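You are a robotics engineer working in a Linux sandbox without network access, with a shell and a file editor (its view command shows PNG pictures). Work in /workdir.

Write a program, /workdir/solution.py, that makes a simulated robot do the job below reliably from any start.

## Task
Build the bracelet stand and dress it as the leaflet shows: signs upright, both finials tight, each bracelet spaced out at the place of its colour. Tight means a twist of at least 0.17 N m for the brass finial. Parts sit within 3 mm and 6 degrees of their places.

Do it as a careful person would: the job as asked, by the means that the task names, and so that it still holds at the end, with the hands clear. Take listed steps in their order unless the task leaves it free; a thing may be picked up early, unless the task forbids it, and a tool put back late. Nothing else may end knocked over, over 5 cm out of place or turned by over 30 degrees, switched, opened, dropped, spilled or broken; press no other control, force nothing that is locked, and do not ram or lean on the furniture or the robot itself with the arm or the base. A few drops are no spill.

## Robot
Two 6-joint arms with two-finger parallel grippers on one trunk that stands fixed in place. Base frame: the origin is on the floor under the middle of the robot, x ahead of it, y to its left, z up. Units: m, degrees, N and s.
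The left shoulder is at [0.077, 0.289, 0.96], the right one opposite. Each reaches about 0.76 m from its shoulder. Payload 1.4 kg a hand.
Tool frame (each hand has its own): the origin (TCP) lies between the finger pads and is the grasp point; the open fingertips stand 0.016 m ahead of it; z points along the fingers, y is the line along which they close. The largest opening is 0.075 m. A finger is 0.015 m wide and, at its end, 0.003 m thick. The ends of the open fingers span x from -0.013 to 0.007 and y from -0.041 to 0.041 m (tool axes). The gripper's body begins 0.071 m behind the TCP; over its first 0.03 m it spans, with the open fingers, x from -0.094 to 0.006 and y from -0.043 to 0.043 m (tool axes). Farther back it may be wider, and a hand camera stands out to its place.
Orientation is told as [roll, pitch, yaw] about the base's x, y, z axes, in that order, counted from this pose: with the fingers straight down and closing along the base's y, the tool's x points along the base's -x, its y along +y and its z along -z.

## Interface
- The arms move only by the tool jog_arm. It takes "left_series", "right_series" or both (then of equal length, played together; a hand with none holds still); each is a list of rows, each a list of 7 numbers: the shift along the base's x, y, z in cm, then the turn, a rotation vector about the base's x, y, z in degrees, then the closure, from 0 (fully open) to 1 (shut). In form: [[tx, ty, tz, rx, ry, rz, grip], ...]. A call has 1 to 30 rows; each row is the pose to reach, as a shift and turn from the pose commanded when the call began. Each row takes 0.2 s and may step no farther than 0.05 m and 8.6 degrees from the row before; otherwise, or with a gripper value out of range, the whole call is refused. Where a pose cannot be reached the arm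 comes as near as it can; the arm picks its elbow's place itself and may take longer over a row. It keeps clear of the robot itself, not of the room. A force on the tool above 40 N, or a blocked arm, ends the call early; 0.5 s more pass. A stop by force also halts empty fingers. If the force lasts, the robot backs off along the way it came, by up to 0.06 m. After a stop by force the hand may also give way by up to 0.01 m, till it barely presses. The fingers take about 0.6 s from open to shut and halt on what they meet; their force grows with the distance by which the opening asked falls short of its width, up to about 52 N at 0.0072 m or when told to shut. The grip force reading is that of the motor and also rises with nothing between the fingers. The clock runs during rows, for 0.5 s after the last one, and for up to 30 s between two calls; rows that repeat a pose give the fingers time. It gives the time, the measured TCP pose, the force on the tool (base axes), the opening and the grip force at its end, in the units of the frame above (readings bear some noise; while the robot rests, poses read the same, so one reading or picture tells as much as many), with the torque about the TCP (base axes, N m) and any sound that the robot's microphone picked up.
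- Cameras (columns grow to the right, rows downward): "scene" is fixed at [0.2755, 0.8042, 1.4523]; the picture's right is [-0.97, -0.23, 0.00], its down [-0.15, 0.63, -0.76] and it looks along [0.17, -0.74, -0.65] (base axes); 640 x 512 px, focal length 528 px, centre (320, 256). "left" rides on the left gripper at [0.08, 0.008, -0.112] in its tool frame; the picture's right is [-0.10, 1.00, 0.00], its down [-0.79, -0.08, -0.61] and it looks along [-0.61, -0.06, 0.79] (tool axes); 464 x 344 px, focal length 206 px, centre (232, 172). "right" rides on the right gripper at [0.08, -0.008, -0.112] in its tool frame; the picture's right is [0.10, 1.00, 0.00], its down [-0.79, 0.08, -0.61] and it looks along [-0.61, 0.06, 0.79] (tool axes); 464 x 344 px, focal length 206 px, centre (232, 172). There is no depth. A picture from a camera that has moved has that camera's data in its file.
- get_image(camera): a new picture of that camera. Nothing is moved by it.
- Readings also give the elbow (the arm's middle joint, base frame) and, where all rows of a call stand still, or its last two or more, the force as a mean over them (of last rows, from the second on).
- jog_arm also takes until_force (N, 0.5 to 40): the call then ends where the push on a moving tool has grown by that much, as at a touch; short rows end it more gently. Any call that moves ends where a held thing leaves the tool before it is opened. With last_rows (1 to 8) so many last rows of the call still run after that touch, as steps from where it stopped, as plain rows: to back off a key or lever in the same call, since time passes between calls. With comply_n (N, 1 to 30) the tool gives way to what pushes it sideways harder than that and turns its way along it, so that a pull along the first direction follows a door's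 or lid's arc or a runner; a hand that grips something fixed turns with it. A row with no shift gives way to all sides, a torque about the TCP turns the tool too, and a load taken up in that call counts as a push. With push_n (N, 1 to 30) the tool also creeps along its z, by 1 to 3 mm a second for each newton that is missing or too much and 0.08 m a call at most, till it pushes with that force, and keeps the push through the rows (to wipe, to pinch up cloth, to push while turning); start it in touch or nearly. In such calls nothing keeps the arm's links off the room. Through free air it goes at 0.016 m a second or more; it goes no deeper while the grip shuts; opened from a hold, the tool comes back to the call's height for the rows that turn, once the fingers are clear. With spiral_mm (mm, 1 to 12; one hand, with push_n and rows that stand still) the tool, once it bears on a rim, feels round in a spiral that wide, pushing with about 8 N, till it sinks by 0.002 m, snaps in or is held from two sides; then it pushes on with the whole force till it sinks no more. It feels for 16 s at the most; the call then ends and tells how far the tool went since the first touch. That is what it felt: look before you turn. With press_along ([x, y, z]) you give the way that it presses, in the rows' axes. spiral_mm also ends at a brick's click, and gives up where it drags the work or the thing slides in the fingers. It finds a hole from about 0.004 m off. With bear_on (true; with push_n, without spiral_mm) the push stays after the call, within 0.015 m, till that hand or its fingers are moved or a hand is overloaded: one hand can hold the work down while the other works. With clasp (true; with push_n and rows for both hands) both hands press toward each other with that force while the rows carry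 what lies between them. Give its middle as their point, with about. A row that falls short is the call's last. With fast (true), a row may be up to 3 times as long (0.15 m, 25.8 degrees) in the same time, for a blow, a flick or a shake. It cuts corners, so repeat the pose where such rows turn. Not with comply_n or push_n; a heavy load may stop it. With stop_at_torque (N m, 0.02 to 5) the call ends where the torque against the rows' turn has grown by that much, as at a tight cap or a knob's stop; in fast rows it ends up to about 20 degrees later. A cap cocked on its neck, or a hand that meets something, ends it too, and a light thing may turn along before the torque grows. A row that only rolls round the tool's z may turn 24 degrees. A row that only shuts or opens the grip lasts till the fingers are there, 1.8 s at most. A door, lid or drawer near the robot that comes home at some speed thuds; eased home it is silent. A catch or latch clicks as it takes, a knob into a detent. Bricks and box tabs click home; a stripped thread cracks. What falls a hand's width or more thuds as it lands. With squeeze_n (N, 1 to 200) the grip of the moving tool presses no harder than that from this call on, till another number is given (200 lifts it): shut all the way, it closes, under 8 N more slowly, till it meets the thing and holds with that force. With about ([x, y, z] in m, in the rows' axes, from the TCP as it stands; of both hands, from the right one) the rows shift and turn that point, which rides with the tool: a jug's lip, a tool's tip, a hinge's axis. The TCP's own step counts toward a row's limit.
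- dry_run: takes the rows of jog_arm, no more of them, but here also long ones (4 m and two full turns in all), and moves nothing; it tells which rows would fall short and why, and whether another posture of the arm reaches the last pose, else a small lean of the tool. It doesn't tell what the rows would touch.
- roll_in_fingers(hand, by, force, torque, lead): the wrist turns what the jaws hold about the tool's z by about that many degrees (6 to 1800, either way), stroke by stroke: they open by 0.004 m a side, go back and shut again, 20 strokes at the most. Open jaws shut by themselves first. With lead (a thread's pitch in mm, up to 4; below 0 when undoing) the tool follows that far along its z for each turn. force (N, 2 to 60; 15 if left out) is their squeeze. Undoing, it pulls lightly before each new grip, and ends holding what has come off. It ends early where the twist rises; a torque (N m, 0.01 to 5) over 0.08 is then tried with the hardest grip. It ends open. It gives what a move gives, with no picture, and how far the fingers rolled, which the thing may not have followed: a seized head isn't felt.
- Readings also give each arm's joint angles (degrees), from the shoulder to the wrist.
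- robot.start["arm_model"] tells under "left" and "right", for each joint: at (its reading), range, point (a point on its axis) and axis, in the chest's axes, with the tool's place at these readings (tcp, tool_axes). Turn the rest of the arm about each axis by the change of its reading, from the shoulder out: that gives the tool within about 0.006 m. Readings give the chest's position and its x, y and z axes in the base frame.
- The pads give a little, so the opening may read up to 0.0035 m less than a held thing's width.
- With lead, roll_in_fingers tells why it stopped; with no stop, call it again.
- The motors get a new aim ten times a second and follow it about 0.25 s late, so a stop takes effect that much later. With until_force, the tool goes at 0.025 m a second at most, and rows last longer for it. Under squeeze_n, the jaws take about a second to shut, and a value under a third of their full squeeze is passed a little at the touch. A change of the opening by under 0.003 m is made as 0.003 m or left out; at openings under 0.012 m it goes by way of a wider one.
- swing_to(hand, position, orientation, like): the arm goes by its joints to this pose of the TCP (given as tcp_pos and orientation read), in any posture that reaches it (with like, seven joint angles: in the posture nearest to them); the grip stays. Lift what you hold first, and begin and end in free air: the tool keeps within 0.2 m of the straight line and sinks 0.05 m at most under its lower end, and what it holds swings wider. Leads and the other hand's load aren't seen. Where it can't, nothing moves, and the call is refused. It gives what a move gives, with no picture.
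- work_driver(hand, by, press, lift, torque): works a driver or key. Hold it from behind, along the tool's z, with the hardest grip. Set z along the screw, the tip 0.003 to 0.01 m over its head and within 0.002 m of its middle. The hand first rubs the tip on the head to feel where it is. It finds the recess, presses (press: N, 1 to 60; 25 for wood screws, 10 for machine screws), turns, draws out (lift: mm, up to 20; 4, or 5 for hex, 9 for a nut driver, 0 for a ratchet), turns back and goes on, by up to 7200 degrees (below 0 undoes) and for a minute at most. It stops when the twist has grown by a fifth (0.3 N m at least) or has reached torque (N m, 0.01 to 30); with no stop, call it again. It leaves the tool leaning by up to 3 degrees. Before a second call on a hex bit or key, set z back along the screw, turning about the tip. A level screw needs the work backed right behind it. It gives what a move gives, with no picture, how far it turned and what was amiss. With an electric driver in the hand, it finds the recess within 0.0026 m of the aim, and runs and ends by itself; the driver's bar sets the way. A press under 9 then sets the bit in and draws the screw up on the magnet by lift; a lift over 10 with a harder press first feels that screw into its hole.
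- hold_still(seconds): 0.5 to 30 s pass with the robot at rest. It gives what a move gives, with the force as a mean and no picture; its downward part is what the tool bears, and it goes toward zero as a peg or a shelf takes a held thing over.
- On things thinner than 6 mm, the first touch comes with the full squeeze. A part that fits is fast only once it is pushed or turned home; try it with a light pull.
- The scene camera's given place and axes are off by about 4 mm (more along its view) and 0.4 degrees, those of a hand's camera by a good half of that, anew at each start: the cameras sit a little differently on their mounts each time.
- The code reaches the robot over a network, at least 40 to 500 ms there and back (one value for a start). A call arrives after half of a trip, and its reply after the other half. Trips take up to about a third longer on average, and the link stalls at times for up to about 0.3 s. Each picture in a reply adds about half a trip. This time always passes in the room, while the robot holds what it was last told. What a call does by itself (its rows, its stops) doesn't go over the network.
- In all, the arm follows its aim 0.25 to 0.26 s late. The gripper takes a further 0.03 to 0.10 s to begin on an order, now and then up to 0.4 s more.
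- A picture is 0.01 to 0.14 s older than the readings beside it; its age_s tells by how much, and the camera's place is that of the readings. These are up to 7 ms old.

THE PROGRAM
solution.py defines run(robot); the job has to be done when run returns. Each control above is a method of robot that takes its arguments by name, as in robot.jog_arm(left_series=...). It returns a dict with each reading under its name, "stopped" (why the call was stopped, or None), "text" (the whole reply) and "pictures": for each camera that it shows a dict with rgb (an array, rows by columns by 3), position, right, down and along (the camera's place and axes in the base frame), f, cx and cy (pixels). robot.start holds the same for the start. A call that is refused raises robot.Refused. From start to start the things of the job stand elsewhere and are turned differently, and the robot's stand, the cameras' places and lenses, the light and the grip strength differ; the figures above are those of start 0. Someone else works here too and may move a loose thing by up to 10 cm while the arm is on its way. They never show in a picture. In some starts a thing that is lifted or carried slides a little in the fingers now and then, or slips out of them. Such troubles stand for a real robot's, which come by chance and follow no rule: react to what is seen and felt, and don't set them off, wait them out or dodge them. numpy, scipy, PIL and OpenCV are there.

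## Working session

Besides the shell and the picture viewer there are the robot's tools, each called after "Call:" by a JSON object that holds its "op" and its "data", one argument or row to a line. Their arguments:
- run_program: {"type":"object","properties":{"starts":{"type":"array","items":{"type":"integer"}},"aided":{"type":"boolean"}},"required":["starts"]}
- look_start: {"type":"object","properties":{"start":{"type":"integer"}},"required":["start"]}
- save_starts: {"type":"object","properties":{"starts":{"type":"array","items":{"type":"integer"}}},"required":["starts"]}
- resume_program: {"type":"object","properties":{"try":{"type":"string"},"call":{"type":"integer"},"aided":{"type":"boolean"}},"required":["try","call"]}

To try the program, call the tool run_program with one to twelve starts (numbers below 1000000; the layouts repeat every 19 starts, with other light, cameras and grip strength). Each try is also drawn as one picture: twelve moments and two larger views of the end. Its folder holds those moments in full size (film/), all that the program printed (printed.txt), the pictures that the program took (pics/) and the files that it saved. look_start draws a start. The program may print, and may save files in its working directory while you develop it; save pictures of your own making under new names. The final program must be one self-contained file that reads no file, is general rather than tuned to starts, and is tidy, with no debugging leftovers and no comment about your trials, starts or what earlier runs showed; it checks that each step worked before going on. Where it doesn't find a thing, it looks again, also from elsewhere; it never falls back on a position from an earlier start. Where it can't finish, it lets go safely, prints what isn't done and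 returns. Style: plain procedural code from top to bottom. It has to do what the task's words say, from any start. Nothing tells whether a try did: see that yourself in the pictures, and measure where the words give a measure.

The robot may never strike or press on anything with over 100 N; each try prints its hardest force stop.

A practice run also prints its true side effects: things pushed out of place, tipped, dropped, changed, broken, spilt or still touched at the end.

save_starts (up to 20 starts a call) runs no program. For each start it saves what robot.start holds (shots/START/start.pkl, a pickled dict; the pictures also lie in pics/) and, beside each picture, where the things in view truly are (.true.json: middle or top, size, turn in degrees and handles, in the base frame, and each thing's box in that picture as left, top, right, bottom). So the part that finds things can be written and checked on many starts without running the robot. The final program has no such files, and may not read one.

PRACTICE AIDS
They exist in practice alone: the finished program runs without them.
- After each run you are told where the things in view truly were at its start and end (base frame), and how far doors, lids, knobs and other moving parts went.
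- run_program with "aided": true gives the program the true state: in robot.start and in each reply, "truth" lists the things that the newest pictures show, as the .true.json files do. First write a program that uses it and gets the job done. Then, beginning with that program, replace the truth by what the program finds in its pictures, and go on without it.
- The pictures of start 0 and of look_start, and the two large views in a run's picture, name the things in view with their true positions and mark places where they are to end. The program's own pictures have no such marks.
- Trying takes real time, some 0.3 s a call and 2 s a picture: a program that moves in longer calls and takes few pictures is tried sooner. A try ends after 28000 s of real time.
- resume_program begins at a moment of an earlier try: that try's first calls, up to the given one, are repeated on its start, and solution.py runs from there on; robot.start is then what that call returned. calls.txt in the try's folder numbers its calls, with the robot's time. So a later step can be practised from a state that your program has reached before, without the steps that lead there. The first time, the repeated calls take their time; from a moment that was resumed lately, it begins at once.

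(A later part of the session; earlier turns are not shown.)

```bash
cd /workdir/dev; cat src/p0_head.py src/p1_arm.py src/p2_shapes.py
```

```text
import numpy as np
import cv2
from scipy.optimize import least_squares, linear_sum_assignment
from scipy.sparse.csgraph import dijkstra
from scipy.spatial.transform import Rotation
# ---------------------------------------------------------------- poses

def rot(turn):
    """Rotation matrix (or matrices) of a rotation vector in degrees."""
    return Rotation.from_rotvec(np.asarray(turn, float), degrees=True).as_matrix()


def turn_of(R):
    return Rotation.from_matrix(R[..., :3, :3]).as_rotvec(degrees=True)


def pose(R=np.eye(3), p=(0, 0, 0)):
    R, p = np.asarray(R, float), np.asarray(p, float)
    T = np.zeros(np.broadcast_shapes(R.shape[:-2], p.shape[:-1]) + (4, 4))
    T[..., :3, :3], T[..., :3, 3], T[..., 3, 3] = R, p, 1
    return T


def shift(x=0.0, y=0.0, z=0.0):
    return pose(p=(x, y, z))


def spin(x=0.0, y=0.0, z=0.0):
    return pose(rot((x, y, z)))


def nudge(step):
    """The pose of a shift (mm) and a turn (degrees) given as six numbers."""
    return pose(rot(step[..., 3:]), step[..., :3] / 1000)


def inv(T):
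    R = np.swapaxes(T[..., :3, :3], -1, -2)
    return pose(R, -np.einsum("...ij,...j->...i", R, T[..., :3, 3]))


def put(T, points):
    """Points (n, 3) carried by a pose, or by each of many poses."""
    return np.asarray(points, float) @ np.swapaxes(T[..., :3, :3], -1, -2) + T[..., None, :3, 3]


def moved(T, step):
    return pose(T[..., :3, :3], T[..., :3, 3] + step)


def turned(T, turn, about):
    R = rot(turn)
    return pose(R @ T[:3, :3], about + R @ (T[:3, 3] - about))


def blend(A, B, parts):
    """Poses at the given fractions of the straight way from A to B."""
    parts = np.asarray(parts, float)[:, None]
    return pose(rot(parts * turn_of(B @ inv(A))) @ A[:3, :3], A[:3, 3] + parts * (B[:3, 3] - A[:3, 3]))


def gap(A, B):
    """Distance and angle between two poses."""
    return (np.linalg.norm(A[..., :3, 3] - B[..., :3, 3], axis=-1),
            np.linalg.norm(turn_of(A @ inv(B)), axis=-1))


def yaw_of(T):
    return np.degrees(np.arctan2(T[1, 0], T[0, 0]))


def wrap(angle, period=360.0):
    return (angle + period / 2) % period - period / 2


def unit(v):
    return v / np.maximum(np.linalg.norm(v, axis=-1, keepdims=True), 1e-12)


def downward(heading=0.0, tilt=0.0, lean=0.0):
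    """Tool with the fingers down, tilted toward its heading and leant about its own x."""
    return spin(z=heading) @ spin(y=180 - tilt) @ spin(x=lean)


# ---------------------------------------------------------------- kinematics

SIDE = {"left": 1.0, "right": -1.0}
OTHER = {"left": "right", "right": "left"}
JOINT_RANGE = np.array([[-148, 173], [-88, 118], [2, 175], [-88, 88], [2, 178], [-118, 118]], float)
UPPER_ARM, FOREARM, FOREARM_BEND, WRIST = 0.264, 0.2522, 13.76, 0.074
HAND = np.array([0.044, 0.0, 0.1663])
FULL_OPEN = 0.075
CAMERA_MOUNT = {"left": pose(rot([-28.46, -31.36, 91.73]), [0.0795, 0.0079, -0.1127]),
                "right": pose(rot([-30.57, -27.70, 81.06]), [0.0795, -0.0081, -0.1118])}


def shoulder(hand):
    return np.array([0.06, 0.3 * SIDE[hand], 0.96])


def about_axis(axis, angle):
    c, s = np.cos(np.radians(angle)), np.sin(np.radians(angle))
    i, j = (axis + 1) % 3, (axis + 2) % 3
    R = np.zeros(np.shape(angle) + (3, 3))
    R[..., axis, axis], R[..., i, i], R[..., j, j], R[..., i, j], R[..., j, i] = 1, c, c, -s, s
    return R


def chain(hand, q):
    """Elbow, wrist pitch joint, wrist frame and tool pose for joint angles (..., 6)."""
    s, q = SIDE[hand], np.moveaxis(np.asarray(q, float), -1, 0)
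    R = about_axis(2, -s * q[0])
    elbow = shoulder(hand) + 0.02 * R[..., 0] + UPPER_ARM * (R @ about_axis(1, q[1]))[..., 2]
    knuckle = elbow + FOREARM * (R @ about_axis(1, q[1] + q[2] - FOREARM_BEND))[..., 2]
    R = R @ about_axis(1, q[1] + q[2] + q[3])
    wrist = pose(R, knuckle + WRIST * R[..., 2])
    R = R @ about_axis(0, -s * (q[4] - 90)) @ about_axis(2, -s * q[5])
    return elbow, knuckle, wrist, pose(R, wrist[..., :3, 3] + R @ HAND)


def forward(hand, q):
    return chain(hand, q)[3]


def inverse(hand, T):
    """Joint angles (elbow up) for tool poses; NaN where the arm is too short."""
    s = SIDE[hand]
    w = np.moveaxis(T[..., :3, 3] - T[..., :3, :3] @ HAND - shoulder(hand), -1, 0)
    heading = np.degrees(np.arctan2(w[1], w[0]))
    A = about_axis(2, -heading) @ T[..., :3, :3]
    pitch = np.arctan2(A[..., 0, 2], A[..., 2, 2]) % (2 * np.pi)
    swing = np.degrees(np.arcsin(np.clip(-A[..., 1, 2], -1, 1)))
    roll = np.degrees(np.arctan2(A[..., 1, 0], A[..., 1, 1]))
    r, z = np.hypot(w[0], w[1]) - 0.02 - WRIST * np.sin(pitch), w[2] - WRIST * np.cos(pitch)
    c = (r * r + z * z - UPPER_ARM ** 2 - FOREARM ** 2) / (2 * UPPER_ARM * FOREARM)
    bend = np.where(np.abs(c) <= 1, np.arccos(np.clip(c, -1, 1)), np.nan)
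    lean = np.degrees(np.arctan2(r, z) - np.arctan2(FOREARM * np.sin(bend), UPPER_ARM + FOREARM * np.cos(bend)))
    elbow = np.degrees(bend) + FOREARM_BEND
    return np.stack([-s * heading, lean, elbow, np.degrees(pitch) - lean - elbow, 90 - s * swing, -s * roll], -1)


def jacobian(hand, q):
    """Tool shift (m) and turn (rad) for each radian of each joint."""
    T = forward(hand, np.vstack([q, q + 0.01 * np.eye(6)]))
    return np.vstack([(T[1:, :3, 3] - T[0, :3, 3]).T, np.radians(turn_of(T[1:] @ inv(T[0]))).T]) / np.radians(0.01)


def weight_torque(hand, q):
    """Torque (N m) with which each joint holds the arm up."""
    steps = np.asarray(q)[..., None, :] + np.vstack([np.zeros(6), 0.01 * np.eye(6)])
    elbow, knuckle, wrist, tool = chain(hand, steps)
    body = put(tool, [[-0.044, 0, -0.11]])[..., 0, 2]
    height = 1.22 * elbow[..., 2] + 0.72 * knuckle[..., 2] + 0.64 * wrist[..., 2, 3] + 0.6 * body
    return 9.81 * (height[..., 1:] - height[..., :1]) / np.radians(0.01)


# ---------------------------------------------------------------- shapes of the things (sizes in mm)

TABLE_Z = 0.74
# Materials: mean and spread of log red/green, log blue/green and log brightness, each relative to the table top.
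MATERIALS = {
    "table": (0.01, -0.01, -0.15, 0.02, 0.035, 0.35),
    "walnut": (0.35, -0.21, -0.95, 0.045, 0.05, 0.35),
    "oak": (0.25, -0.35, -0.7, 0.06, 0.08, 0.4),
    "brass": (0.27, -0.68, -0.9, 0.08, 0.22, 0.4),
    "velvet": (-0.03, 0.16, -1.05, 0.03, 0.045, 0.4),
    "grey": (0.02, 0.05, -0.9, 0.03, 0.04, 0.4),
    "pale": (0.0, 0.02, -0.3, 0.03, 0.04, 0.35),
    "paper": (-0.01, 0.1, 0.0, 0.03, 0.05, 0.3),
    "black": (0.08, 0.0, -2.1, 0.11, 0.1, 0.5),
    "red": (1.0, 0.0, -1.2, 0.25, 0.08, 0.35),
    "laced": (0.14, -0.22, -0.6, 0.07, 0.1, 0.45),
}
MATERIAL = {name: k for k, name in enumerate(MATERIALS)}
AXES = np.eye(3)


def spaced(half, step):
    n = int(np.ceil(2 * half / step))
    return (np.arange(n) + 0.5) * 2 * half / n - half


def block(size, centre, material, step=6):
    """A box as edge samples (point, direction, two face normals, outline only), skin samples, solid and opaque cores."""
    half, centre = np.array(size) / 2, np.array(centre, float)
    edges, skin = [], []
    for k in range(3):
        i, j = (k + 1) % 3, (k + 2) % 3
        for a in (-1, 1):
            for b in (-1, 1):
                corner = centre + a * half[i] * AXES[i] + b * half[j] * AXES[j]
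                edges += [np.r_[corner + t * AXES[k], AXES[k], a * AXES[i], b * AXES[j], 0] for t in spaced(half[k], step)]
            skin += [np.r_[centre + a * half[k] * AXES[k] + u * AXES[i] + v * AXES[j], a * AXES[k], MATERIAL[material]]
                     for u in spaced(half[i], step) for v in spaced(half[j], step)]
    return {"edges": edges, "skin": skin, "solids": [(pose(p=centre), half, -1)], "cores": [(pose(p=centre), half)]}


def drum(radius, length, centre, axis, material, cap=None, wall=None, step=6):
    """The same for a cylinder along one axis, or for a tube with that wall."""
    centre, along = np.array(centre, float), AXES[axis]
    ray = lambda a: np.cos(a) * AXES[(axis + 1) % 3] + np.sin(a) * AXES[(axis + 2) % 3]
    edges, skin = [], []
    for a in np.arange(32) * np.pi / 16:
        edges += [np.r_[centre + radius * ray(a) + t * along, along, ray(a - np.pi / 32), ray(a + np.pi / 32), 1]
                  for t in spaced(length / 2, 1.5 * step)]
    for r, out, paint in [(radius, 1, material)] + ([(radius - wall, -1, cap)] if wall else []):
        for a in spaced(np.pi, min(step / r, 0.4)):
            edges += [np.r_[centre + r * ray(a) + end * length / 2 * along, ray(a + np.pi / 2), end * along, out * ray(a), 0]
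                      for end in (-1, 1)]
            skin += [np.r_[centre + r * ray(a) + t * along, out * ray(a), MATERIAL[paint]] for t in spaced(length / 2, step)]
    frame = lambda a, r: pose(np.array([ray(a), ray(a + np.pi / 2), along]).T, centre + r * ray(a))
    if wall:
        solid = (frame(0, 0), np.array([wall, wall, length]) / 2, radius - wall / 2)
        cores = [(frame(a, solid[2]), np.array([wall - 1, radius / 2, length]) / 2) for a in np.arange(12) * np.pi / 6]
    else:
        skin += [np.r_[centre + r * ray(a) + end * length / 2 * along, end * along, MATERIAL[cap or material]]
                 for end in (-1, 1) for r in spaced(radius / 2, step) + radius / 2 for a in spaced(np.pi, step / r)]
        solid = (frame(0, 0), np.array([radius, radius, length / 2]), 0)
        cores = [(frame(a, 0), solid[1] * [0.69, 0.69, 1]) for a in (0, np.pi / 4)]
    return {"edges": edges, "skin": skin, "solids": [solid], "cores": cores}


def mouth(size, centre, up, material, step=4):
    """The rim of a rectangular hole in a level face, and what is seen in it."""
    half, centre, normal = np.array(size) / 2, np.array(centre, float), up * AXES[2]
    edges = [np.r_[centre + a * half[1 - k] * AXES[1 - k] + t * AXES[k], AXES[k], normal, normal, 0]
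             for k in (0, 1) for a in (-1, 1) for t in spaced(half[k], step)]
    skin = [np.r_[centre + [u, v, 0], normal, MATERIAL[material]]
            for u in spaced(half[0], step) for v in spaced(half[1], step)] if material else []
    return {"edges": edges, "skin": skin, "solids": [], "cores": [], "holes": [(pose(p=centre), np.r_[half, 1], -1)]}


def patch(piece):
    """Only the colour of a piece."""
    return {**piece, "edges": [], "solids": [], "cores": []}


def distance_to(solids, points):
    """Signed distance from points to the nearest solid: a box, or a cylinder or tube with that middle radius."""
    frames, halves, middles = solids
    local = put(inv(frames), points)
    across = np.abs(np.hypot(local[..., :1], local[..., 1:2]) - middles[:, None, None]) * [1, 0]
    over = np.abs(np.where(middles[:, None, None] < 0, local, np.concatenate([across, local[..., 2:]], -1))) - halves[:, None]
    return (np.linalg.norm(np.maximum(over, 0), axis=-1) + np.minimum(over.max(-1), 0)).min(0)


def stacked(rows):
    """Rows of a pose and sizes in mm as one array for each column, in m."""
    frames, *sizes = map(np.array, zip(*rows))
    return pose(frames[:, :3, :3], frames[:, :3, 3] / 1000), *[size / 1000 for size in sizes]


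def shape(*pieces):
    """Join pieces; skin that lies in a hole or against another piece is dropped."""
    order, skin = np.random.default_rng(0).permutation, []
    for piece in pieces:
        others = [solid for other in pieces if other is not piece for solid in other["solids"] + other.get("holes", [])]
        own = np.reshape(piece["skin"], (-1, 7))
        skin += list(own[distance_to(stacked(others), own[:, :3] / 1000) > 0.0001] if others else own)
    edges, skin = order([row for piece in pieces for row in piece["edges"]]), order(skin)
    edges[:, :3] /= 1000
    skin[:, :3] /= 1000
    frames, cores = stacked([core for piece in pieces for core in piece["cores"]])
    return {"edges": edges, "skin": skin, "frames": frames, "cores": cores - 0.0003,
            "solids": stacked([solid for piece in pieces for solid in piece["solids"]]),
            "radius": np.linalg.norm(edges[:, :3], axis=1).max()}


def finger_shape():
    """The outline of the open fingers as their camera sees it."""
    corners = np.array([[-41.6, 2, -23.3], [-26.2, 0.5, -8.1], [-9.7, 0.6, 14.9], [4.8, 0, 15], [4.8, 2.9, 15.4],
                        [4.8, 7.8, -11.6], [4.8, 15.1, -29.1], [4.8, 21.2, -43.8]]) + [0, 500 * FULL_OPEN, 0]
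    edges = [np.r_[((a + b) / 2 + t * unit(b - a)) / 1000, unit(b - a), [0.6, 0, -0.8] * 2, 0]
             for line in (corners, corners * [1, -1, 1]) for a, b in zip(line, line[1:])
             for t in spaced(np.linalg.norm(b - a) / 2, 3)]
    return {"edges": np.array(edges), "frames": np.zeros((0, 4, 4)), "cores": np.zeros((0, 3))}


def post_shape(shaft):
    return shape(block((20, 20, shaft), (0, 0, shaft / 2), "oak"), block((14, 14, TENON), (0, 0, shaft + TENON / 2), "oak"),
                 drum(2.4, STUD, (0, 0, shaft + TENON + STUD / 2), 2, "brass", step=4))


def sign_shape(material):
    return shape(block((4, 54, 54), (0, 0, 0), material, 5))


TENON, STUD = 46, 12
SHAFT = {"short post": 69, "tall post": 154}
SOCKET_X = {"short post": -30, "tall post": 66}
SLOT_X, SLOT_Y = -86, {"cream sign": 64, "black sign": 0, "red sign": -64}
SHAPES = {
    "base": shape(block((208, 204, 28), (0, 0, -14), "walnut", 8),
                  *[mouth((21, 21), (x, 0, 0), 1, "black") for x in SOCKET_X.values()],
                  *[mouth((5.2, 55.4), (SLOT_X, y, 0), 1, "black", 7) for y in SLOT_Y.values()]),
    "slab": shape(block((206, 206, 28), (0, 0, -14), "walnut", 8)),
    "bar": shape(block((36, 46, 46), (0, 0, 0), "oak"), *[mouth((15, 15), (0, 0, 23 * up), up, None) for up in (-1, 1)],
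                 *[drum(22, 107, (71.5 * end, 0, 0), 0, "velvet", "brass", step=8) for end in (-1, 1)]),
    "short post": post_shape(SHAFT["short post"]),
    "tall post": post_shape(SHAFT["tall post"]),
    "collar": shape(*[block((40, 9, 9), (0, 15.5 * end, 0), "brass", 4) for end in (-1, 1)],
                    *[block((9, 40, 9), (15.5 * end, 0, 0), "brass", 4) for end in (-1, 1)]),
    "finial": shape(drum(12, 14.5, (0, 0, -3.75), 2, "brass", step=4), drum(8, 5, (0, 0, 6), 2, "brass", step=4)),
    "cream sign": sign_shape("pale"),
    "black sign": sign_shape("black"),
    "red sign": sign_shape("red"),
    "bracelet": shape(drum(31.7, 19.5, (0, 0, 0), 0, "laced", "black", wall=2.4)),
    "tray": shape(block((210, 72, 16), (0, 0, 0), "grey", 8), *[mouth((26, 54), (x, 0, 8), 1, "grey", 8) for x in (-72, -24, 24, 72)]),
    "rack": shape(block((104, 72, 22), (0, 0, 0), "pale")),
    "holder": shape(block((44, 94, 30), (0, 0, 0), "pale")),
    "leaflet": shape(block((3, 420, 310), (0, 0, 155), "paper", 50), patch(block((3.4, 420, 10), (0, 0, 6), "paper", 8)),
                     patch(block((3, 420, 20), (0, 0, -15), "table", 10)),
                     {**block((200, 430, 315), (103, 0, 157), "paper", 200), "edges": [], "skin": []}),
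    "trunk": shape(block((370, 910, 36), (-20, 0, 839), "black", 50), block((90, 90, 900), (-100, 0, 1200), "black", 90)),
    "low clutter": shape(block((900, 1600, 75), (600, 0, 37), "table", 400)),
    "high clutter": shape(block((900, 1600, 75), (600, 0, 37), "table", 400), block((700, 1600, 215), (720, 0, 107), "table", 400),
                          block((300, 1600, 270), (870, 0, 135), "table", 400)),
    "fingers": finger_shape(),
}
# The ways in which each kind lies on the table, and the turn after which it looks the same.
POST_RESTS = {"upright": (shift(z=0.006), 90), "lying": (shift(z=0.01) @ spin(y=90), 360)}
SIGN_RESTS = {"upright": (shift(z=0.033), 180), "lying": (shift(z=0.002) @ spin(y=90), 90)}
RESTS = {
    "base": {"upright": (shift(z=0.028), 360)},
    "slab": {"upright": (shift(z=0.028), 90)},
    "bar": {"upright": (shift(z=0.023), 180), "lying": (shift(z=0.023) @ spin(x=90), 180)},
    "short post": POST_RESTS, "tall post": POST_RESTS,
    "collar": {"upright": (shift(z=0.0045), 90)},
    "finial": {"upright": (shift(z=0.011), 1), "lying": (shift(z=0.012) @ spin(y=90), 360)},
    "cream sign": SIGN_RESTS, "black sign": SIGN_RESTS, "red sign": SIGN_RESTS,
    "bracelet": {"upright": (shift(z=0.035), 180), "lying": (shift(z=0.01) @ spin(y=90), 1)},
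    "tray": {"upright": (shift(z=0.008), 180)},
    "leaflet": {"upright": (spin(y=31), 360)},
}
```

```bash
cd /workdir/dev; cat src/p3_vision.py src/p4_calib.py
```

```text
# ---------------------------------------------------------------- pictures

def colour_tables():
    """For each colour bin: how much likelier each material is than the background, and which dye it shows."""
    bins = np.stack(np.meshgrid(*[low + (np.arange(n) + 0.5) * step for low, step, n in COLOUR_BINS], indexing="ij"), -1)
    bins, model = bins.reshape(-1, 1, 3), np.array(list(MATERIALS.values()))
    spread = np.sqrt(model[:, 3:] ** 2 + (np.array([0.015, 0.02, 0]) * (0.7 - np.minimum(bins[..., 2:], 0))) ** 2)
    likely = np.exp(-0.5 * (((bins - model[:, :3]) / spread) ** 2).sum(-1)) / spread.prod(-1) + 1
    verdicts = np.clip(np.log(2 * likely / (likely.mean(1) + likely[:, 0])[:, None]) / 1.5, -1, 1)
    walnut, oak, paper, laced = [verdicts[:, MATERIAL[name]] for name in ("walnut", "oak", "paper", "laced")]
    tints, rays = bins[:, 0, :2] - LACE, np.array(list(HUES.values())) - LACE
    dyes = (unit(tints) @ unit(rays).T > 0.95) & ((np.linalg.norm(tints, axis=1) > 0.3) & (np.maximum(walnut, oak) < 0.3))[:, None]
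    laced[:] = np.max([2 * dyes.any(1) - 1, laced, 0.5 * paper], 0)
    return verdicts.astype(np.float32), dyes


LACE = (0.12, -0.17)
HUES = {"teal": (-1.0, 0.08), "blue": (-0.4, 0.6), "purple": (0.43, 0.55), "red": (0.85, -0.02),
        "orange": (0.75, -0.52), "yellow": (0.22, -1.1), "green": (-0.6, -0.6)}
COLOUR_BINS = [(-1.0, 0.025, 104), (-1.5, 0.03, 84), (-3.0, 0.25, 14)]
COLOUR_TABLE, DYE_TABLE = colour_tables()


def project(picture, X):
    return X[..., :2] / np.maximum(X[..., 2:], 1e-3) * picture["f"] + picture["centre"]


def in_sight(picture, X, pixels):
    """Whether points fall on a part of the picture that the gripper leaves free, and their places in it."""
    rows, columns = picture["free"].shape
    u = np.clip(pixels[..., 0] + 0.5, 0, columns - 1).astype(np.int32)
    v = np.clip(pixels[..., 1] + 0.5, 0, rows - 1).astype(np.int32)
    place = v * columns + u
    return picture["free"].ravel()[place] & (X[..., 2] > 0.02), place


def gripper_pieces(width):
    """Corners of convex pieces (tool frame) that cover the fingers and the gripper's body."""
    tip = np.array([[5, 0, 15], [-10, 0, 15], [5, 3, 15], [5, 8, -12], [-26, 0, -8], [5, 0, -30]]) / 1000
    root = np.array([[5, 8, -12], [5, 24, -50], [5, 0, -60], [5, 14, -70], [-26, 0, -8], [-48, 0, -29], [-92, 0, -48]]) / 1000
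    body = np.array([[x, y, z] for x, z in ((7, -64), (7, -95), (-94, -50), (-94, -95)) for y in (-44, 44)]) / 1000
    return [(piece + [0, width / 2, 0]) * [1, side, 1] for piece in (tip, root) for side in (-1, 1)] + [body]


def develop(shot, hand, mount, width, way):
    """A picture made ready for fitting: colour bins, edge directions and the part that the gripper leaves free."""
    seen_from = pose(Rotation.from_matrix(np.array([shot["right"], shot["down"], shot["along"]]).T).as_matrix(), shot["position"])
    smooth = cv2.GaussianBlur(shot["rgb"].astype(np.float32), (0, 0), 0.6)
    picture = {"hand": hand, "q": inverse(hand, seen_from @ inv(CAMERA_MOUNT[hand])), "way": way, "width": width,
               "smooth": smooth, "f": shot["f"], "centre": np.array([shot["cx"], shot["cy"]]) - 0.5}
    free = np.zeros(smooth.shape[:2], np.uint8)
    free[3:-3, 3:-3] = 1
    for piece in gripper_pieces(width):
        outline = cv2.convexHull(np.round(project(picture, put(inv(mount), piece))).astype(np.int32))
        cv2.fillPoly(free, [outline], 0)
        cv2.polylines(free, [outline], True, 0, 5)
    picture["free"] = free > 0
    shade = np.log(smooth + 12)
    du, dv = cv2.Sobel(shade, cv2.CV_32F, 1, 0) / 8, cv2.Sobel(shade, cv2.CV_32F, 0, 1) / 8
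    uu, vv, uv = [cv2.GaussianBlur(product.sum(-1), (0, 0), 1.3) for product in (du * du, dv * dv, du * dv)]
    picture["grain"] = (np.stack([uu - vv, 2 * uv], -1) / (uu + vv + 0.004)[..., None]).reshape(-1, 2)
    picture["tint"] = np.float16([shade[..., 0] - shade[..., 1], shade[..., 2] - shade[..., 1], shade.mean(-1)]).reshape(3, -1).T
    return picture


def table_pixels(picture, eye):
    """Tints of the pixels that look at the stretch of table in front of the robot."""
    x, y = np.meshgrid(np.arange(0.3, 0.72, 0.01), np.arange(-0.5, 0.6, 0.01))
    X = put(inv(eye), np.stack([x.ravel(), y.ravel(), np.full(x.size, TABLE_Z)], -1))
    seen, place = in_sight(picture, X, project(picture, X))
    return picture["tint"][place[seen]].astype(float)


def balance(picture, eye, cast):
    """Refer the colours to those of the table top, and bin them."""
    tints = table_pixels(picture, eye)
    tints = tints[np.abs(tints[:, :2] - cast[:2]).max(1) < 0.06]
    level = np.percentile(tints[:, 2], 75) if len(tints) > 150 else cast[2]
    tints = (picture["tint"] - np.float32([cast[0], cast[1], level])).T
    index = [np.clip((tint - low) / step, 0, n - 1).astype(int) for tint, (low, step, n) in zip(tints, COLOUR_BINS)]
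    picture["bins"] = np.ravel_multi_index(index, [n for _, _, n in COLOUR_BINS]).astype(np.int32)


# ---------------------------------------------------------------- fitting shapes to pictures

def first_hit(eye, ways, frames, halves):
    """How far along each way from the eye it meets each box, in lengths of that way."""
    back = inv(frames)
    start, ways = put(back, [eye]), ways @ np.swapaxes(back[:, :3, :3], 1, 2) + 1e-12
    a, b = (-halves[:, None] - start) / ways, (halves[:, None] - start) / ways
    enter, leave = np.minimum(a, b).max(-1), np.maximum(a, b).min(-1)
    return np.where((enter < leave) & (enter > 0), enter, np.inf)


def view_of(picture, eye, covers=()):
    """A picture with its camera's pose, and the depth at which known things (kind, pose) cover it."""
    view = {"picture": picture, "eye": eye, "depth": np.full(picture["free"].size, 9, np.float32)}
    for kind, T in covers:
        cover(view, kind, T)
    return view


def cover(view, kind, T):
    picture = view["picture"]
    depth = view["depth"].reshape(picture["free"].shape)
    for frame, half in zip(inv(view["eye"]) @ T @ SHAPES[kind]["frames"], SHAPES[kind]["cores"] + 0.001):
        corners = put(frame, CORNERS * half)
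        pixels = np.clip(project(picture, corners), 0, depth.shape[::-1])
        (u0, v0), (u1, v1) = pixels.min(0).astype(int), np.ceil(pixels.max(0)).astype(int)
        if corners[:, 2].max() > 0 and u1 > u0 and v1 > v0:
            flat = (np.stack(np.meshgrid(np.arange(u0, u1, 2), np.arange(v0, v1, 2)), -1) + 0.5 - picture["centre"]) / picture["f"]
            hits = first_hit(np.zeros(3), np.insert(flat.reshape(-1, 2), 2, 1, 1), frame[None], half[None]).reshape(flat.shape[:2])
            depth[v0:v1, u0:u1] = np.minimum(depth[v0:v1, u0:u1], hits.repeat(2, 0).repeat(2, 1)[:v1 - v0, :u1 - u0])


def edges_in_view(view, T, edges):
    """Pixels and normals of edge samples at poses T in the camera, and which are outlines or creases in sight."""
    picture = view["picture"]
    X, turn = put(T, edges[:, :3]), np.swapaxes(T[..., :3, :3], -1, -2)
    eye = inv(T)[..., None, :3, 3]
    sight = unit(edges[:, :3] - eye)
    a, b = (sight * edges[:, 6:9]).sum(-1), (sight * edges[:, 9:12]).sum(-1)
    pixels, along = project(picture, X), edges[:, 3:6] @ turn
    normal = unit((along[..., :2] * X[..., 2:] - X[..., :2] * along[..., 2:])[..., ::-1] * [1, -1])
    seen, place = in_sight(picture, X, pixels)
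    seen &= view["depth"][place] > X[..., 2] - 0.004
    outline = seen & np.where(edges[:, 12] > 0, a * b < 0, (np.minimum(a, b) < -0.1) & ((a * b < 0) | (a == b)))
    crease = seen & ~outline & (edges[:, 12] == 0) & (np.maximum(a, b) < 0)
    return pixels, normal, place, outline, crease


def likeness(kind, poses, views, samples=120):
    """How well a shape at each pose fits the colours and edges of the views (-1 to 1), and how much of it is seen."""
    skin, edges = SHAPES[kind]["skin"][:samples], SHAPES[kind]["edges"][:2 * samples]
    sums = np.zeros((4, len(poses)))
    for view in views:
        picture, cameras = view["picture"], inv(view["eye"]) @ poses
        ahead = np.nonzero(cameras[:, 2, 3] > 0.3 * np.linalg.norm(cameras[:, :3, 3], axis=1))[0]
        for some in np.array_split(ahead, len(ahead) // 1000 + 1):
            T = cameras[some]
            X = put(T, skin[:, :3])
            seen, place = in_sight(picture, X, project(picture, X))
            facing = -(unit(X) * (skin[:, 3:6] @ np.swapaxes(T[:, :3, :3], 1, 2))).sum(-1)
            near = 1 / np.maximum(np.linalg.norm(T[:, :3, 3], axis=1), 0.3) ** 2
            weight = seen * np.maximum(facing, 0) * (view["depth"][place] > X[..., 2] - 0.004)
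            sums[0, some] += near * (weight * COLOUR_TABLE[picture["bins"][place], skin[:, 6].astype(int)]).sum(1)
            sums[1, some] += near * weight.sum(1)
            _, normal, place, outline, _ = edges_in_view(view, T, edges)
            grain = picture["grain"][place]
            agree = grain[..., 0] * (normal[..., 0] ** 2 - normal[..., 1] ** 2) + grain[..., 1] * 2 * normal.prod(-1)
            sums[2, some] += near * (outline * agree).sum(1)
            sums[3, some] += near * outline.sum(1)
    doubt = 0.25 * len(skin)
    return sums[0] / (sums[1] + doubt), sums[2] / (sums[3] + doubt)


def trace(view, kind, T, reach):
    """Look across each visible edge sample for the nearest clear edge in the picture."""
    picture, form = view["picture"], SHAPES[kind]
    edges = form["edges"]
    pixels, normal, _, outline, crease = edges_in_view(view, inv(view["eye"]) @ T, edges)
    seen = np.nonzero(outline | crease & (reach < 4))[0]
    eye = (inv(T) @ view["eye"])[:3, 3]
    seen = seen[(first_hit(eye, edges[seen, :3] - eye, form["frames"], form["cores"]) > 0.995).all(0)]
    if not len(seen):
        return None
    pixels, normal, steps = pixels[seen], normal[seen], np.arange(-reach - 1, reach + 1.01, 0.5)
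    profile = 0
    for aside in (-1.2, 0, 1.2):
        where = (pixels[:, None] + normal[:, None] * steps[:, None] + aside * normal[:, None, ::-1] * [1, -1]).astype(np.float32)
        profile = profile + cv2.remap(picture["smooth"], where[..., 0], where[..., 1], cv2.INTER_LINEAR, borderMode=cv2.BORDER_REPLICATE) / 3
    slope = np.linalg.norm(profile[:, 2:] - profile[:, :-2], axis=-1)
    before, peak, after, steps = slope[:, :-2], slope[:, 1:-1], slope[:, 2:], steps[2:-2]
    strength = peak / (profile[:, 2:-2].mean(-1) + 25) * ((peak >= before) & (peak >= after))
    best = (np.sqrt(strength) * np.exp(-0.5 * (steps / (0.8 * reach)) ** 2)).argmax(1)
    a, b, c, strength = [array[np.arange(len(best)), best] for array in (before, peak, after, strength)]
    offset = steps[best] + 0.5 * np.clip(0.5 * (a - c) / (a - 2 * b + c - 1e-6), -0.5, 0.5)
    return {"points": edges[seen, :3], "pixels": pixels + normal * offset[:, None], "normal": normal, "which": seen,
            "weight": np.clip((strength - 0.04) / 0.2, 0, 1) * np.where(outline[seen], 1, 0.4), "outline": outline[seen]}


def refine(kind, start, views, spread, reach=4, axes=None):
    """Fit a shape's pose to the edges in the views. The pose may leave the start by the spread (3 mm, 3 degrees)
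    in the given axes. Gives the pose, the share of outline found, its number of samples and the fit's information."""
    axes = pose(p=start[:3, 3]) if axes is None else axes
    stiffness = np.diag((np.array(spread, float) * np.repeat([0.001, np.pi / 180], 3)) ** -2.0)
    T, reaches = start, [reach * 0.62 ** k for k in range(8) if reach * 0.62 ** k > 2.2] + [2, 2]
    for reach in reaches:
        traces = [(view, trace(view, kind, T, reach)) for view in views]
        traces = [(view, found) for view, found in traces if found]
        if not traces:
            return start, 0.0, 0, np.zeros((6, 6))
        scale = max(0.35 * reach - 0.1, 0.6)
        for _ in range(3):
            information, pull, misses = np.zeros((6, 6)), np.zeros(6), []
            for view, found in traces:
                camera = inv(view["eye"]) @ axes
                local = put(inv(axes) @ T, found["points"])
                X, normal = put(camera, local), found["normal"]
                miss = ((found["pixels"] - project(view["picture"], X)) * normal).sum(1)
                slope = np.c_[normal, -(normal * X[:, :2]).sum(1) / X[:, 2]] * view["picture"]["f"] / X[:, 2:] @ camera[:3, :3]
                J = np.c_[slope, np.cross(local, slope)]
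                weight = found["weight"] / (1 + (miss / scale) ** 2) ** 2 / (2 * scale) ** 2
                information += J.T @ (J * weight[:, None])
                pull += J.T @ (weight * miss)
                misses.append(((np.abs(miss) < 1) & (found["weight"] > 0.1))[found["outline"]])
            off = inv(axes) @ T @ inv(start) @ axes
            step = np.linalg.solve(information + stiffness, pull - stiffness @ np.r_[off[:3, 3], np.radians(turn_of(off))])
            T = axes @ pose(rot(np.degrees(step[3:])), step[:3]) @ inv(axes) @ T
    hits = np.concatenate(misses)
    return T, hits.sum() / (len(hits) + 3), len(hits), information


# ---------------------------------------------------------------- finding things on the table

CELL = 0.004
HOLDERS = ("rack", "holder", "tray")
TABLE = np.array([[0.1, -0.8], [1.0, 0.8]])


def on_table(points, margin):
    return ((points[..., :2] >= TABLE[0] + margin) & (points[..., :2] <= TABLE[1] - margin)).all(-1)


def chart(views, low, high):
    """A grid over part of the table, for which the views' verdicts on each material are gathered height by height."""
    return {"views": views, "low": np.array(low), "size": np.ceil((np.array(high) - low) / CELL).astype(int), "layers": {}}


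def layer(grid, level):
    if level not in grid["layers"]:
        x, y = np.meshgrid(*[grid["low"][k] + CELL * np.arange(grid["size"][k]) for k in (0, 1)], indexing="ij")
        points = np.stack([x.ravel(), y.ravel(), np.full(x.size, TABLE_Z + 2 * CELL * level)], -1)
        total, weights = np.zeros((x.size, len(MATERIALS)), np.float32), np.full(x.size, 1, np.float32)
        for view in grid["views"]:
            X = put(inv(view["eye"]), points)
            seen, place = in_sight(view["picture"], X, project(view["picture"], X))
            seen = np.nonzero(seen & (view["depth"][place] > X[:, 2] - 0.01))[0]
            weight = (np.maximum((X[seen] ** 2).sum(1), 0.09) ** -1.5).astype(np.float32) / 3
            total[seen] += weight[:, None] * COLOUR_TABLE[view["picture"]["bins"][place[seen]]]
            weights[seen] += weight
        grid["layers"][level] = (total / weights[:, None]).T.reshape(-1, *x.shape).copy()
    return grid["layers"][level]


def hunches(kind, rest, grid, count):
    """The poses on the grid, lying in one way, whose colours fit best."""
    (resting, period), skin = RESTS[kind][rest], SHAPES[kind]["skin"]
    yaws = np.linspace(0, period, int(np.ceil(period / np.clip(0.35 / SHAPES[kind]["radius"], 5, 15))), endpoint=False)
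    best, best_yaw = np.full(grid["size"], -1.0), np.zeros(grid["size"])
    for yaw in yaws:
        T = spin(z=yaw) @ resting
        shown = skin[skin[:, 3:6] @ T[:3, :3].T @ [-0.5, 0, 0.85] > 0.2][:48]
        score = np.zeros(grid["size"], np.float32)
        for (x, y, z), material in zip(put(T, shown[:, :3]) / CELL, shown[:, 6].astype(int)):
            score += np.roll(layer(grid, round(z / 2))[material], (-round(x), -round(y)), (0, 1)) / len(shown)
        best_yaw[score > best], best = yaw, np.maximum(best, score)
    cells = np.argwhere((best >= cv2.dilate(best, np.ones((3, 3)))) & (best > -0.3))
    cells = cells[np.argsort(-best[tuple(cells.T)])]
    cells = cells[on_table(grid["low"] + CELL * cells, 0.0)][:count]
    places = np.c_[grid["low"] + CELL * cells, np.full(len(cells), TABLE_Z)]
    return pose(rot(best_yaw[tuple(cells.T)][:, None] * AXES[2]), places) @ resting


def scatter(T, spread, count, axes=None):
    """Poses strewn about a pose by the spread (3 mm, 3 degrees) in the given axes; the first is the pose itself."""
    steps = np.random.default_rng(1).normal(size=(count, 6)) * spread * (np.arange(count) > 0)[:, None]
    axes = pose(p=T[:3, 3]) if axes is None else axes
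    return axes @ nudge(steps) @ inv(axes) @ T


def best_views(views, T, count=5):
    """The views that show a place from nearest and with least in the way."""
    merits = []
    for view in views:
        X = put(inv(view["eye"]), T[:3, 3] + CORNERS * 0.02)
        seen, place = in_sight(view["picture"], X, project(view["picture"], X))
        merits.append((seen & (view["depth"][place] > X[:, 2] - 0.03)).mean() / np.linalg.norm(X[0]) ** 2)
    return [views[k] for k in np.argsort(merits)[::-1][:count] if merits[k] > 0]


def settle_on(kind, T, views, spread):
    """Search about a pose, then fit the edges. Gives the pose and its merit."""
    for part in (1, 0.4):
        poses = scatter(T, part * np.array(spread), 120)
        T = poses[np.argmax(sum(likeness(kind, poses, views, 60)))]
    T, found, _, _ = refine(kind, T, views, np.maximum(spread, 0.3), 3)
    colour, edge = likeness(kind, T[None], views, 200)
    return T, float(found + colour[0] + 2 * edge[0]) / 4


def is_vacant(kind, poses):
    """Whether a thing could be at each pose, given those that are known; only holders take others in."""
    skip = [name for name, thing in THINGS.items() if (kind in HOLDERS) != (thing["kind"] in HOLDERS) or thing["state"] in ("held", "guessed")]
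    centres = np.array([thing["pose"][:3, 3] for name, thing in THINGS.items() if name not in skip])
    apart = np.linalg.norm(poses[..., None, :3, 3] - centres, axis=-1).min(-1)
    return (thing_room(kind, poses, ["table", *skip]) > -0.005) & (apart > min(0.02, SHAPES[kind]["radius"]) * (1 + 4 * (kind == "tray")))


def find(kind, grid, rests=None, tries=6):
    """Likely poses of a kind of thing on the grid as (merit, rest, pose), the best first."""
    found, radius = [], SHAPES[kind]["radius"]
    slack, turn = max(4, 40 * radius), np.clip(0.25 / radius, 2.5, 10)
    for rest in rests or RESTS[kind]:
        poses, taken = hunches(kind, rest, grid, 200), []
        poses = poses[is_vacant(kind, poses)]
        for T in poses[np.argsort(-sum(likeness(kind, poses, grid["views"], 60)))]:
            if len(taken) < tries and all(gap(T, other)[0] > 0.0045 * slack for other in taken):
                taken.append(T)
                spread = [slack, slack, 2 if rest == "upright" else 0, 0, 0, turn]
                T, merit = settle_on(kind, T, best_views(grid["views"], T), spread)
                found.append((merit, rest, T))
    return sorted(found, key=lambda entry: -entry[0])


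def hues_of(T, views):
    """For a bracelet, the share of its outside that shows each colour; white is the lack of any."""
    skin, dyes = SHAPES["bracelet"]["skin"], [np.zeros((20, len(HUES)))]
    skin = skin[skin[:, 6] == MATERIAL["laced"]]
    for view in best_views(views, T, 8):
        camera = inv(view["eye"]) @ T
        X = put(camera, skin[:, :3])
        seen, place = in_sight(view["picture"], X, project(view["picture"], X))
        seen &= (view["depth"][place] > X[:, 2] - 0.006) & ((unit(X) * (skin[:, 3:6] @ camera[:3, :3].T)).sum(1) < -0.2)
        dyes.append(DYE_TABLE[view["picture"]["bins"][place[seen]]])
    shares = np.sqrt(np.vstack(dyes).mean(0))
    return dict(zip([*HUES, "white"], [*shares, 0.45 - shares.max()]))


def find_table(grid):
    """Note the stretch that the table top covers."""
    bare = cv2.morphologyEx((layer(grid, 0)[MATERIAL["table"]] > 0.15).astype(np.uint8), cv2.MORPH_OPEN, np.ones((3, 3)))
    x, y = [grid["low"][k] + CELL * np.arange(grid["size"][k]) for k in (0, 1)]
    near = x[np.argmax(bare[:, np.abs(y) < 0.55].mean(1) > 0.12)]
    across = y[bare[(x > near) & (x < near + 0.4)].mean(0) > 0.3]
    TABLE[:] = [[near, across.min(initial=-0.5)], [near + 0.65, across.max(initial=0.5)]]


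def odd_spots(views):
    """Places on the table where something lies that isn't known, the largest first."""
    grid = chart(views, TABLE[0] + 0.008, TABLE[1] - 0.02)
    odd = cv2.morphologyEx((layer(grid, 0)[MATERIAL["table"]] < -0.1).astype(np.uint8), cv2.MORPH_OPEN, np.ones((2, 2)))
    _, _, sizes, centres = cv2.connectedComponentsWithStats(cv2.dilate(odd, np.ones((3, 3))))
    spots = np.c_[grid["low"] + CELL * centres[:, ::-1], np.full(len(centres), TABLE_Z + 0.02)][1:][np.argsort(-sizes[1:, 4])]
    return spots[room_round(spots[:, None], 0.0, ["table", "unknown"]) > 0.002]


# ---------------------------------------------------------------- where the hands truly are

# An arm's errors (degrees and mm), row by row: joint zeros, its mount's shift and turn, its camera's shift and turn,
# and the joints' backlash, flex and play. Each has a usual value and a spread.
ERROR_MEAN = np.array([[0, 0.37, 0.29, -0.3, 0, 0], [0, 0, 0, 0, -0.97, 0], [0, 0, 0, 0, 0, 0],
                       [-0.12, -0.02, 0, -0.01, -0.05, -0.05], [0, -0.04, -0.05, -0.18, 0, 0], [0, 0, 0, -0.14, -0.19, 0]])
ERROR_SPREAD = np.array([[0.6, 0.6, 0.6, 2.5, 2, 3], [8, 5, 2.5, 0.3, 0.35, 0], [0.4, 0.4, 0.4, 0.3, 0.3, 0.3],
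                         [0.07] * 6, [0, 0.03, 0.03, 0.2, 0.2, 0], [0, 0, 0, 0.15, 0.15, 0]])
ARMS = {hand: {"errors": ERROR_MEAN, "mount": CAMERA_MOUNT[hand]} for hand in SIDE}


def joint_error(hand, q, way, errors):
    zeros, _, _, backlash, flex, play = errors
    torque = weight_torque(hand, q)
    return zeros + backlash * way + flex * torque + play * np.tanh(10 * torque)


def mount_error(hand, errors):
    return pose(p=shoulder(hand)) @ nudge(errors[1]) @ pose(p=-shoulder(hand))


def true_tool(hand, q, way=0.0, errors=None):
    """The pose of the tool at these joint readings, after the joints last moved this way."""
    errors = ARMS[hand]["errors"] if errors is None else errors
    return mount_error(hand, errors) @ forward(hand, q + joint_error(hand, q, way, errors))


def joints_for(hand, T, way=0.0):
    """The joint readings at which the tool truly has this pose; NaN where there are none."""
    errors = ARMS[hand]["errors"]
    q = inverse(hand, inv(mount_error(hand, errors)) @ T)
    return q - joint_error(hand, q - errors[0], way, errors)


def camera_on(hand, errors=None):
    errors = ARMS[hand]["errors"] if errors is None else errors
    return nudge(errors[2]) @ ARMS[hand]["mount"]


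def eye_of(picture, errors=None):
    return true_tool(picture["hand"], picture["q"], picture["way"], errors) @ camera_on(picture["hand"], errors)


def fit_mount(hand, pictures):
    """Find the camera's place on the gripper from pictures of the open fingers."""
    views = [view_of({**picture, "free": np.ones_like(picture["free"])}, CAMERA_MOUNT[hand]) for picture in pictures]
    fingers = refine("fingers", np.eye(4), views, [2.5, 2.5, 2.5, 0.02, 0.02, 0.02], 10)[0]
    ARMS[hand]["mount"] = inv(fingers) @ CAMERA_MOUNT[hand]


def fit_cast(hand, pictures):
    """Find the colour that this camera gives to the table top."""
    tints = np.vstack([table_pixels(picture, eye_of(picture)) for picture in pictures])
    ARMS[hand]["cast"] = np.median(tints[tints[:, 2] > np.percentile(tints[:, 2], 45)], 0)
    for picture in pictures:
        balance(picture, eye_of(picture), ARMS[hand]["cast"])


def rough_errors(hand, pictures):
    """Search for the joint zeros at which all pictures show the base in one place. Gives that pose, or None."""
    ARMS[hand]["errors"] = ERROR_MEAN
    fit_cast(hand, pictures)
    views = [view_of(picture, eye_of(picture)) for picture in pictures]
    poses = hunches("slab", "upright", chart(views, (0.1, -0.5), (0.85, 0.55)), 20)
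    if not len(poses):
        return None
    start = poses[np.argmax(sum(likeness("slab", poses, views)))]
    random, mean, spread = np.random.default_rng(2), np.zeros(12), np.eye(12)
    for _ in range(9):
        z = random.multivariate_normal(mean, spread, 250)
        errors = np.repeat(ERROR_MEAN[:, None], len(z), 1)
        errors[0] += z[:, :6] * ERROR_SPREAD[0]
        errors[1, :, :3] += z[:, 6:9] * ERROR_SPREAD[1, :3]
        poses = start @ nudge(np.c_[25 * z[:, 9:11], np.zeros((len(z), 3)), 5 * z[:, 11]])
        score = sum(sum(likeness("slab", view["eye"] @ inv(eye_of(view["picture"], errors)) @ poses, [view], 80)) for view in views)
        best = np.argsort(0.03 * (z[:, :9] ** 2).sum(1) - score)[:30]
        mean, spread = z[best].mean(0), 0.75 * np.cov(z[best].T) + 0.25 * spread
    ARMS[hand]["errors"] = errors[:, best].mean(1)
    return poses[best[0]]


def sighting(picture, kind, T, reach):
    """The base's pose in the camera by one picture alone, or None if that isn't clear."""
    view = view_of(picture, eye_of(picture))
    T, share, count, information = refine(kind, T, [view], [10, 10, 10, 3, 3, 3], reach, view["eye"])
    if share < 0.8 or count < 60:
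        return None
    noise = np.diag(np.repeat([0.0003, np.radians(0.06)], 3) ** 2) * (1 if kind == "base" else 25)
    weight = np.linalg.cholesky(np.linalg.inv(np.linalg.inv(information + np.eye(6)) + noise)).T
    return picture["q"], picture["way"], inv(view["eye"]) @ T, weight


def fit_errors(sightings, base):
    """Fit the arms' errors and the base's pose to the sightings of each hand. Gives the pose and each one's misfit."""
    stacks = {hand: [np.array(part) for part in zip(*found)] for hand, found in sightings.items()}
    errors_in = lambda z: zip(stacks, ERROR_MEAN + ERROR_SPREAD * z[3:].reshape(-1, 6, 6))
    base_in = lambda z: base @ nudge(np.array([z[0], z[1], 0, 0, 0, z[2]]))

    def misfits(z):
        rows = []
        for hand, errors in errors_in(z):
            q, way, seen, weight = stacks[hand]
            off = seen @ inv(base_in(z)) @ true_tool(hand, q, way, errors) @ camera_on(hand, errors)
            rows.append(np.einsum("nij,nj->ni", weight, np.c_[off[:, :3, 3], np.radians(turn_of(off))]))
        return np.vstack(rows)

    def eased(z):
        rows = misfits(z)
        return np.r_[(rows / (1 + (rows ** 2).sum(1, keepdims=True) / 25) ** 0.35).ravel(), z[3:]]

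    start = [(ARMS[hand]["errors"] - ERROR_MEAN).ravel() / np.maximum(ERROR_SPREAD.ravel(), 1e-6) for hand in stacks]
    z = least_squares(eased, np.concatenate([np.zeros(3)] + start), ftol=1e-3, max_nfev=30).x
    for hand, errors in errors_in(z):
        ARMS[hand]["errors"] = errors
    return base_in(z), np.linalg.norm(misfits(z), axis=1)


def calibrate(pictures, base, rounds=(("base", 5), ("base", 3))):
    """Improve the errors of the arms that took these pictures. Gives the base's pose, or None if they don't agree on one."""
    for kind, reach in rounds:
        found = {}
        for picture in pictures:
            found.setdefault(picture["hand"], []).extend(filter(None, [sighting(picture, kind, base, reach)]))
        if min(map(len, found.values())) < 4:
            return None
        base, misfits = fit_errors(found, pose(rot([0, 0, yaw_of(base)]), np.r_[base[:2, 3], TABLE_Z + 0.028]))
    return base if np.median(misfits) < 5 else None


def first_calibration(hand, pictures):
    """The same for an arm of which nothing is known yet."""
    base = rough_errors(hand, pictures)
    if base is None or (base := calibrate(pictures, base, (("slab", 8), ("slab", 5)))) is None:
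        return None
    views = best_views([view_of(picture, eye_of(picture)) for picture in pictures], base, 8)
    fits = [settle_on("base", base @ spin(z=yaw), views, [2, 2, 0, 0, 0, 1]) for yaw in (0, 90, 180, 270)]
    return calibrate(pictures, max(fits, key=lambda fit: fit[1])[0])
```

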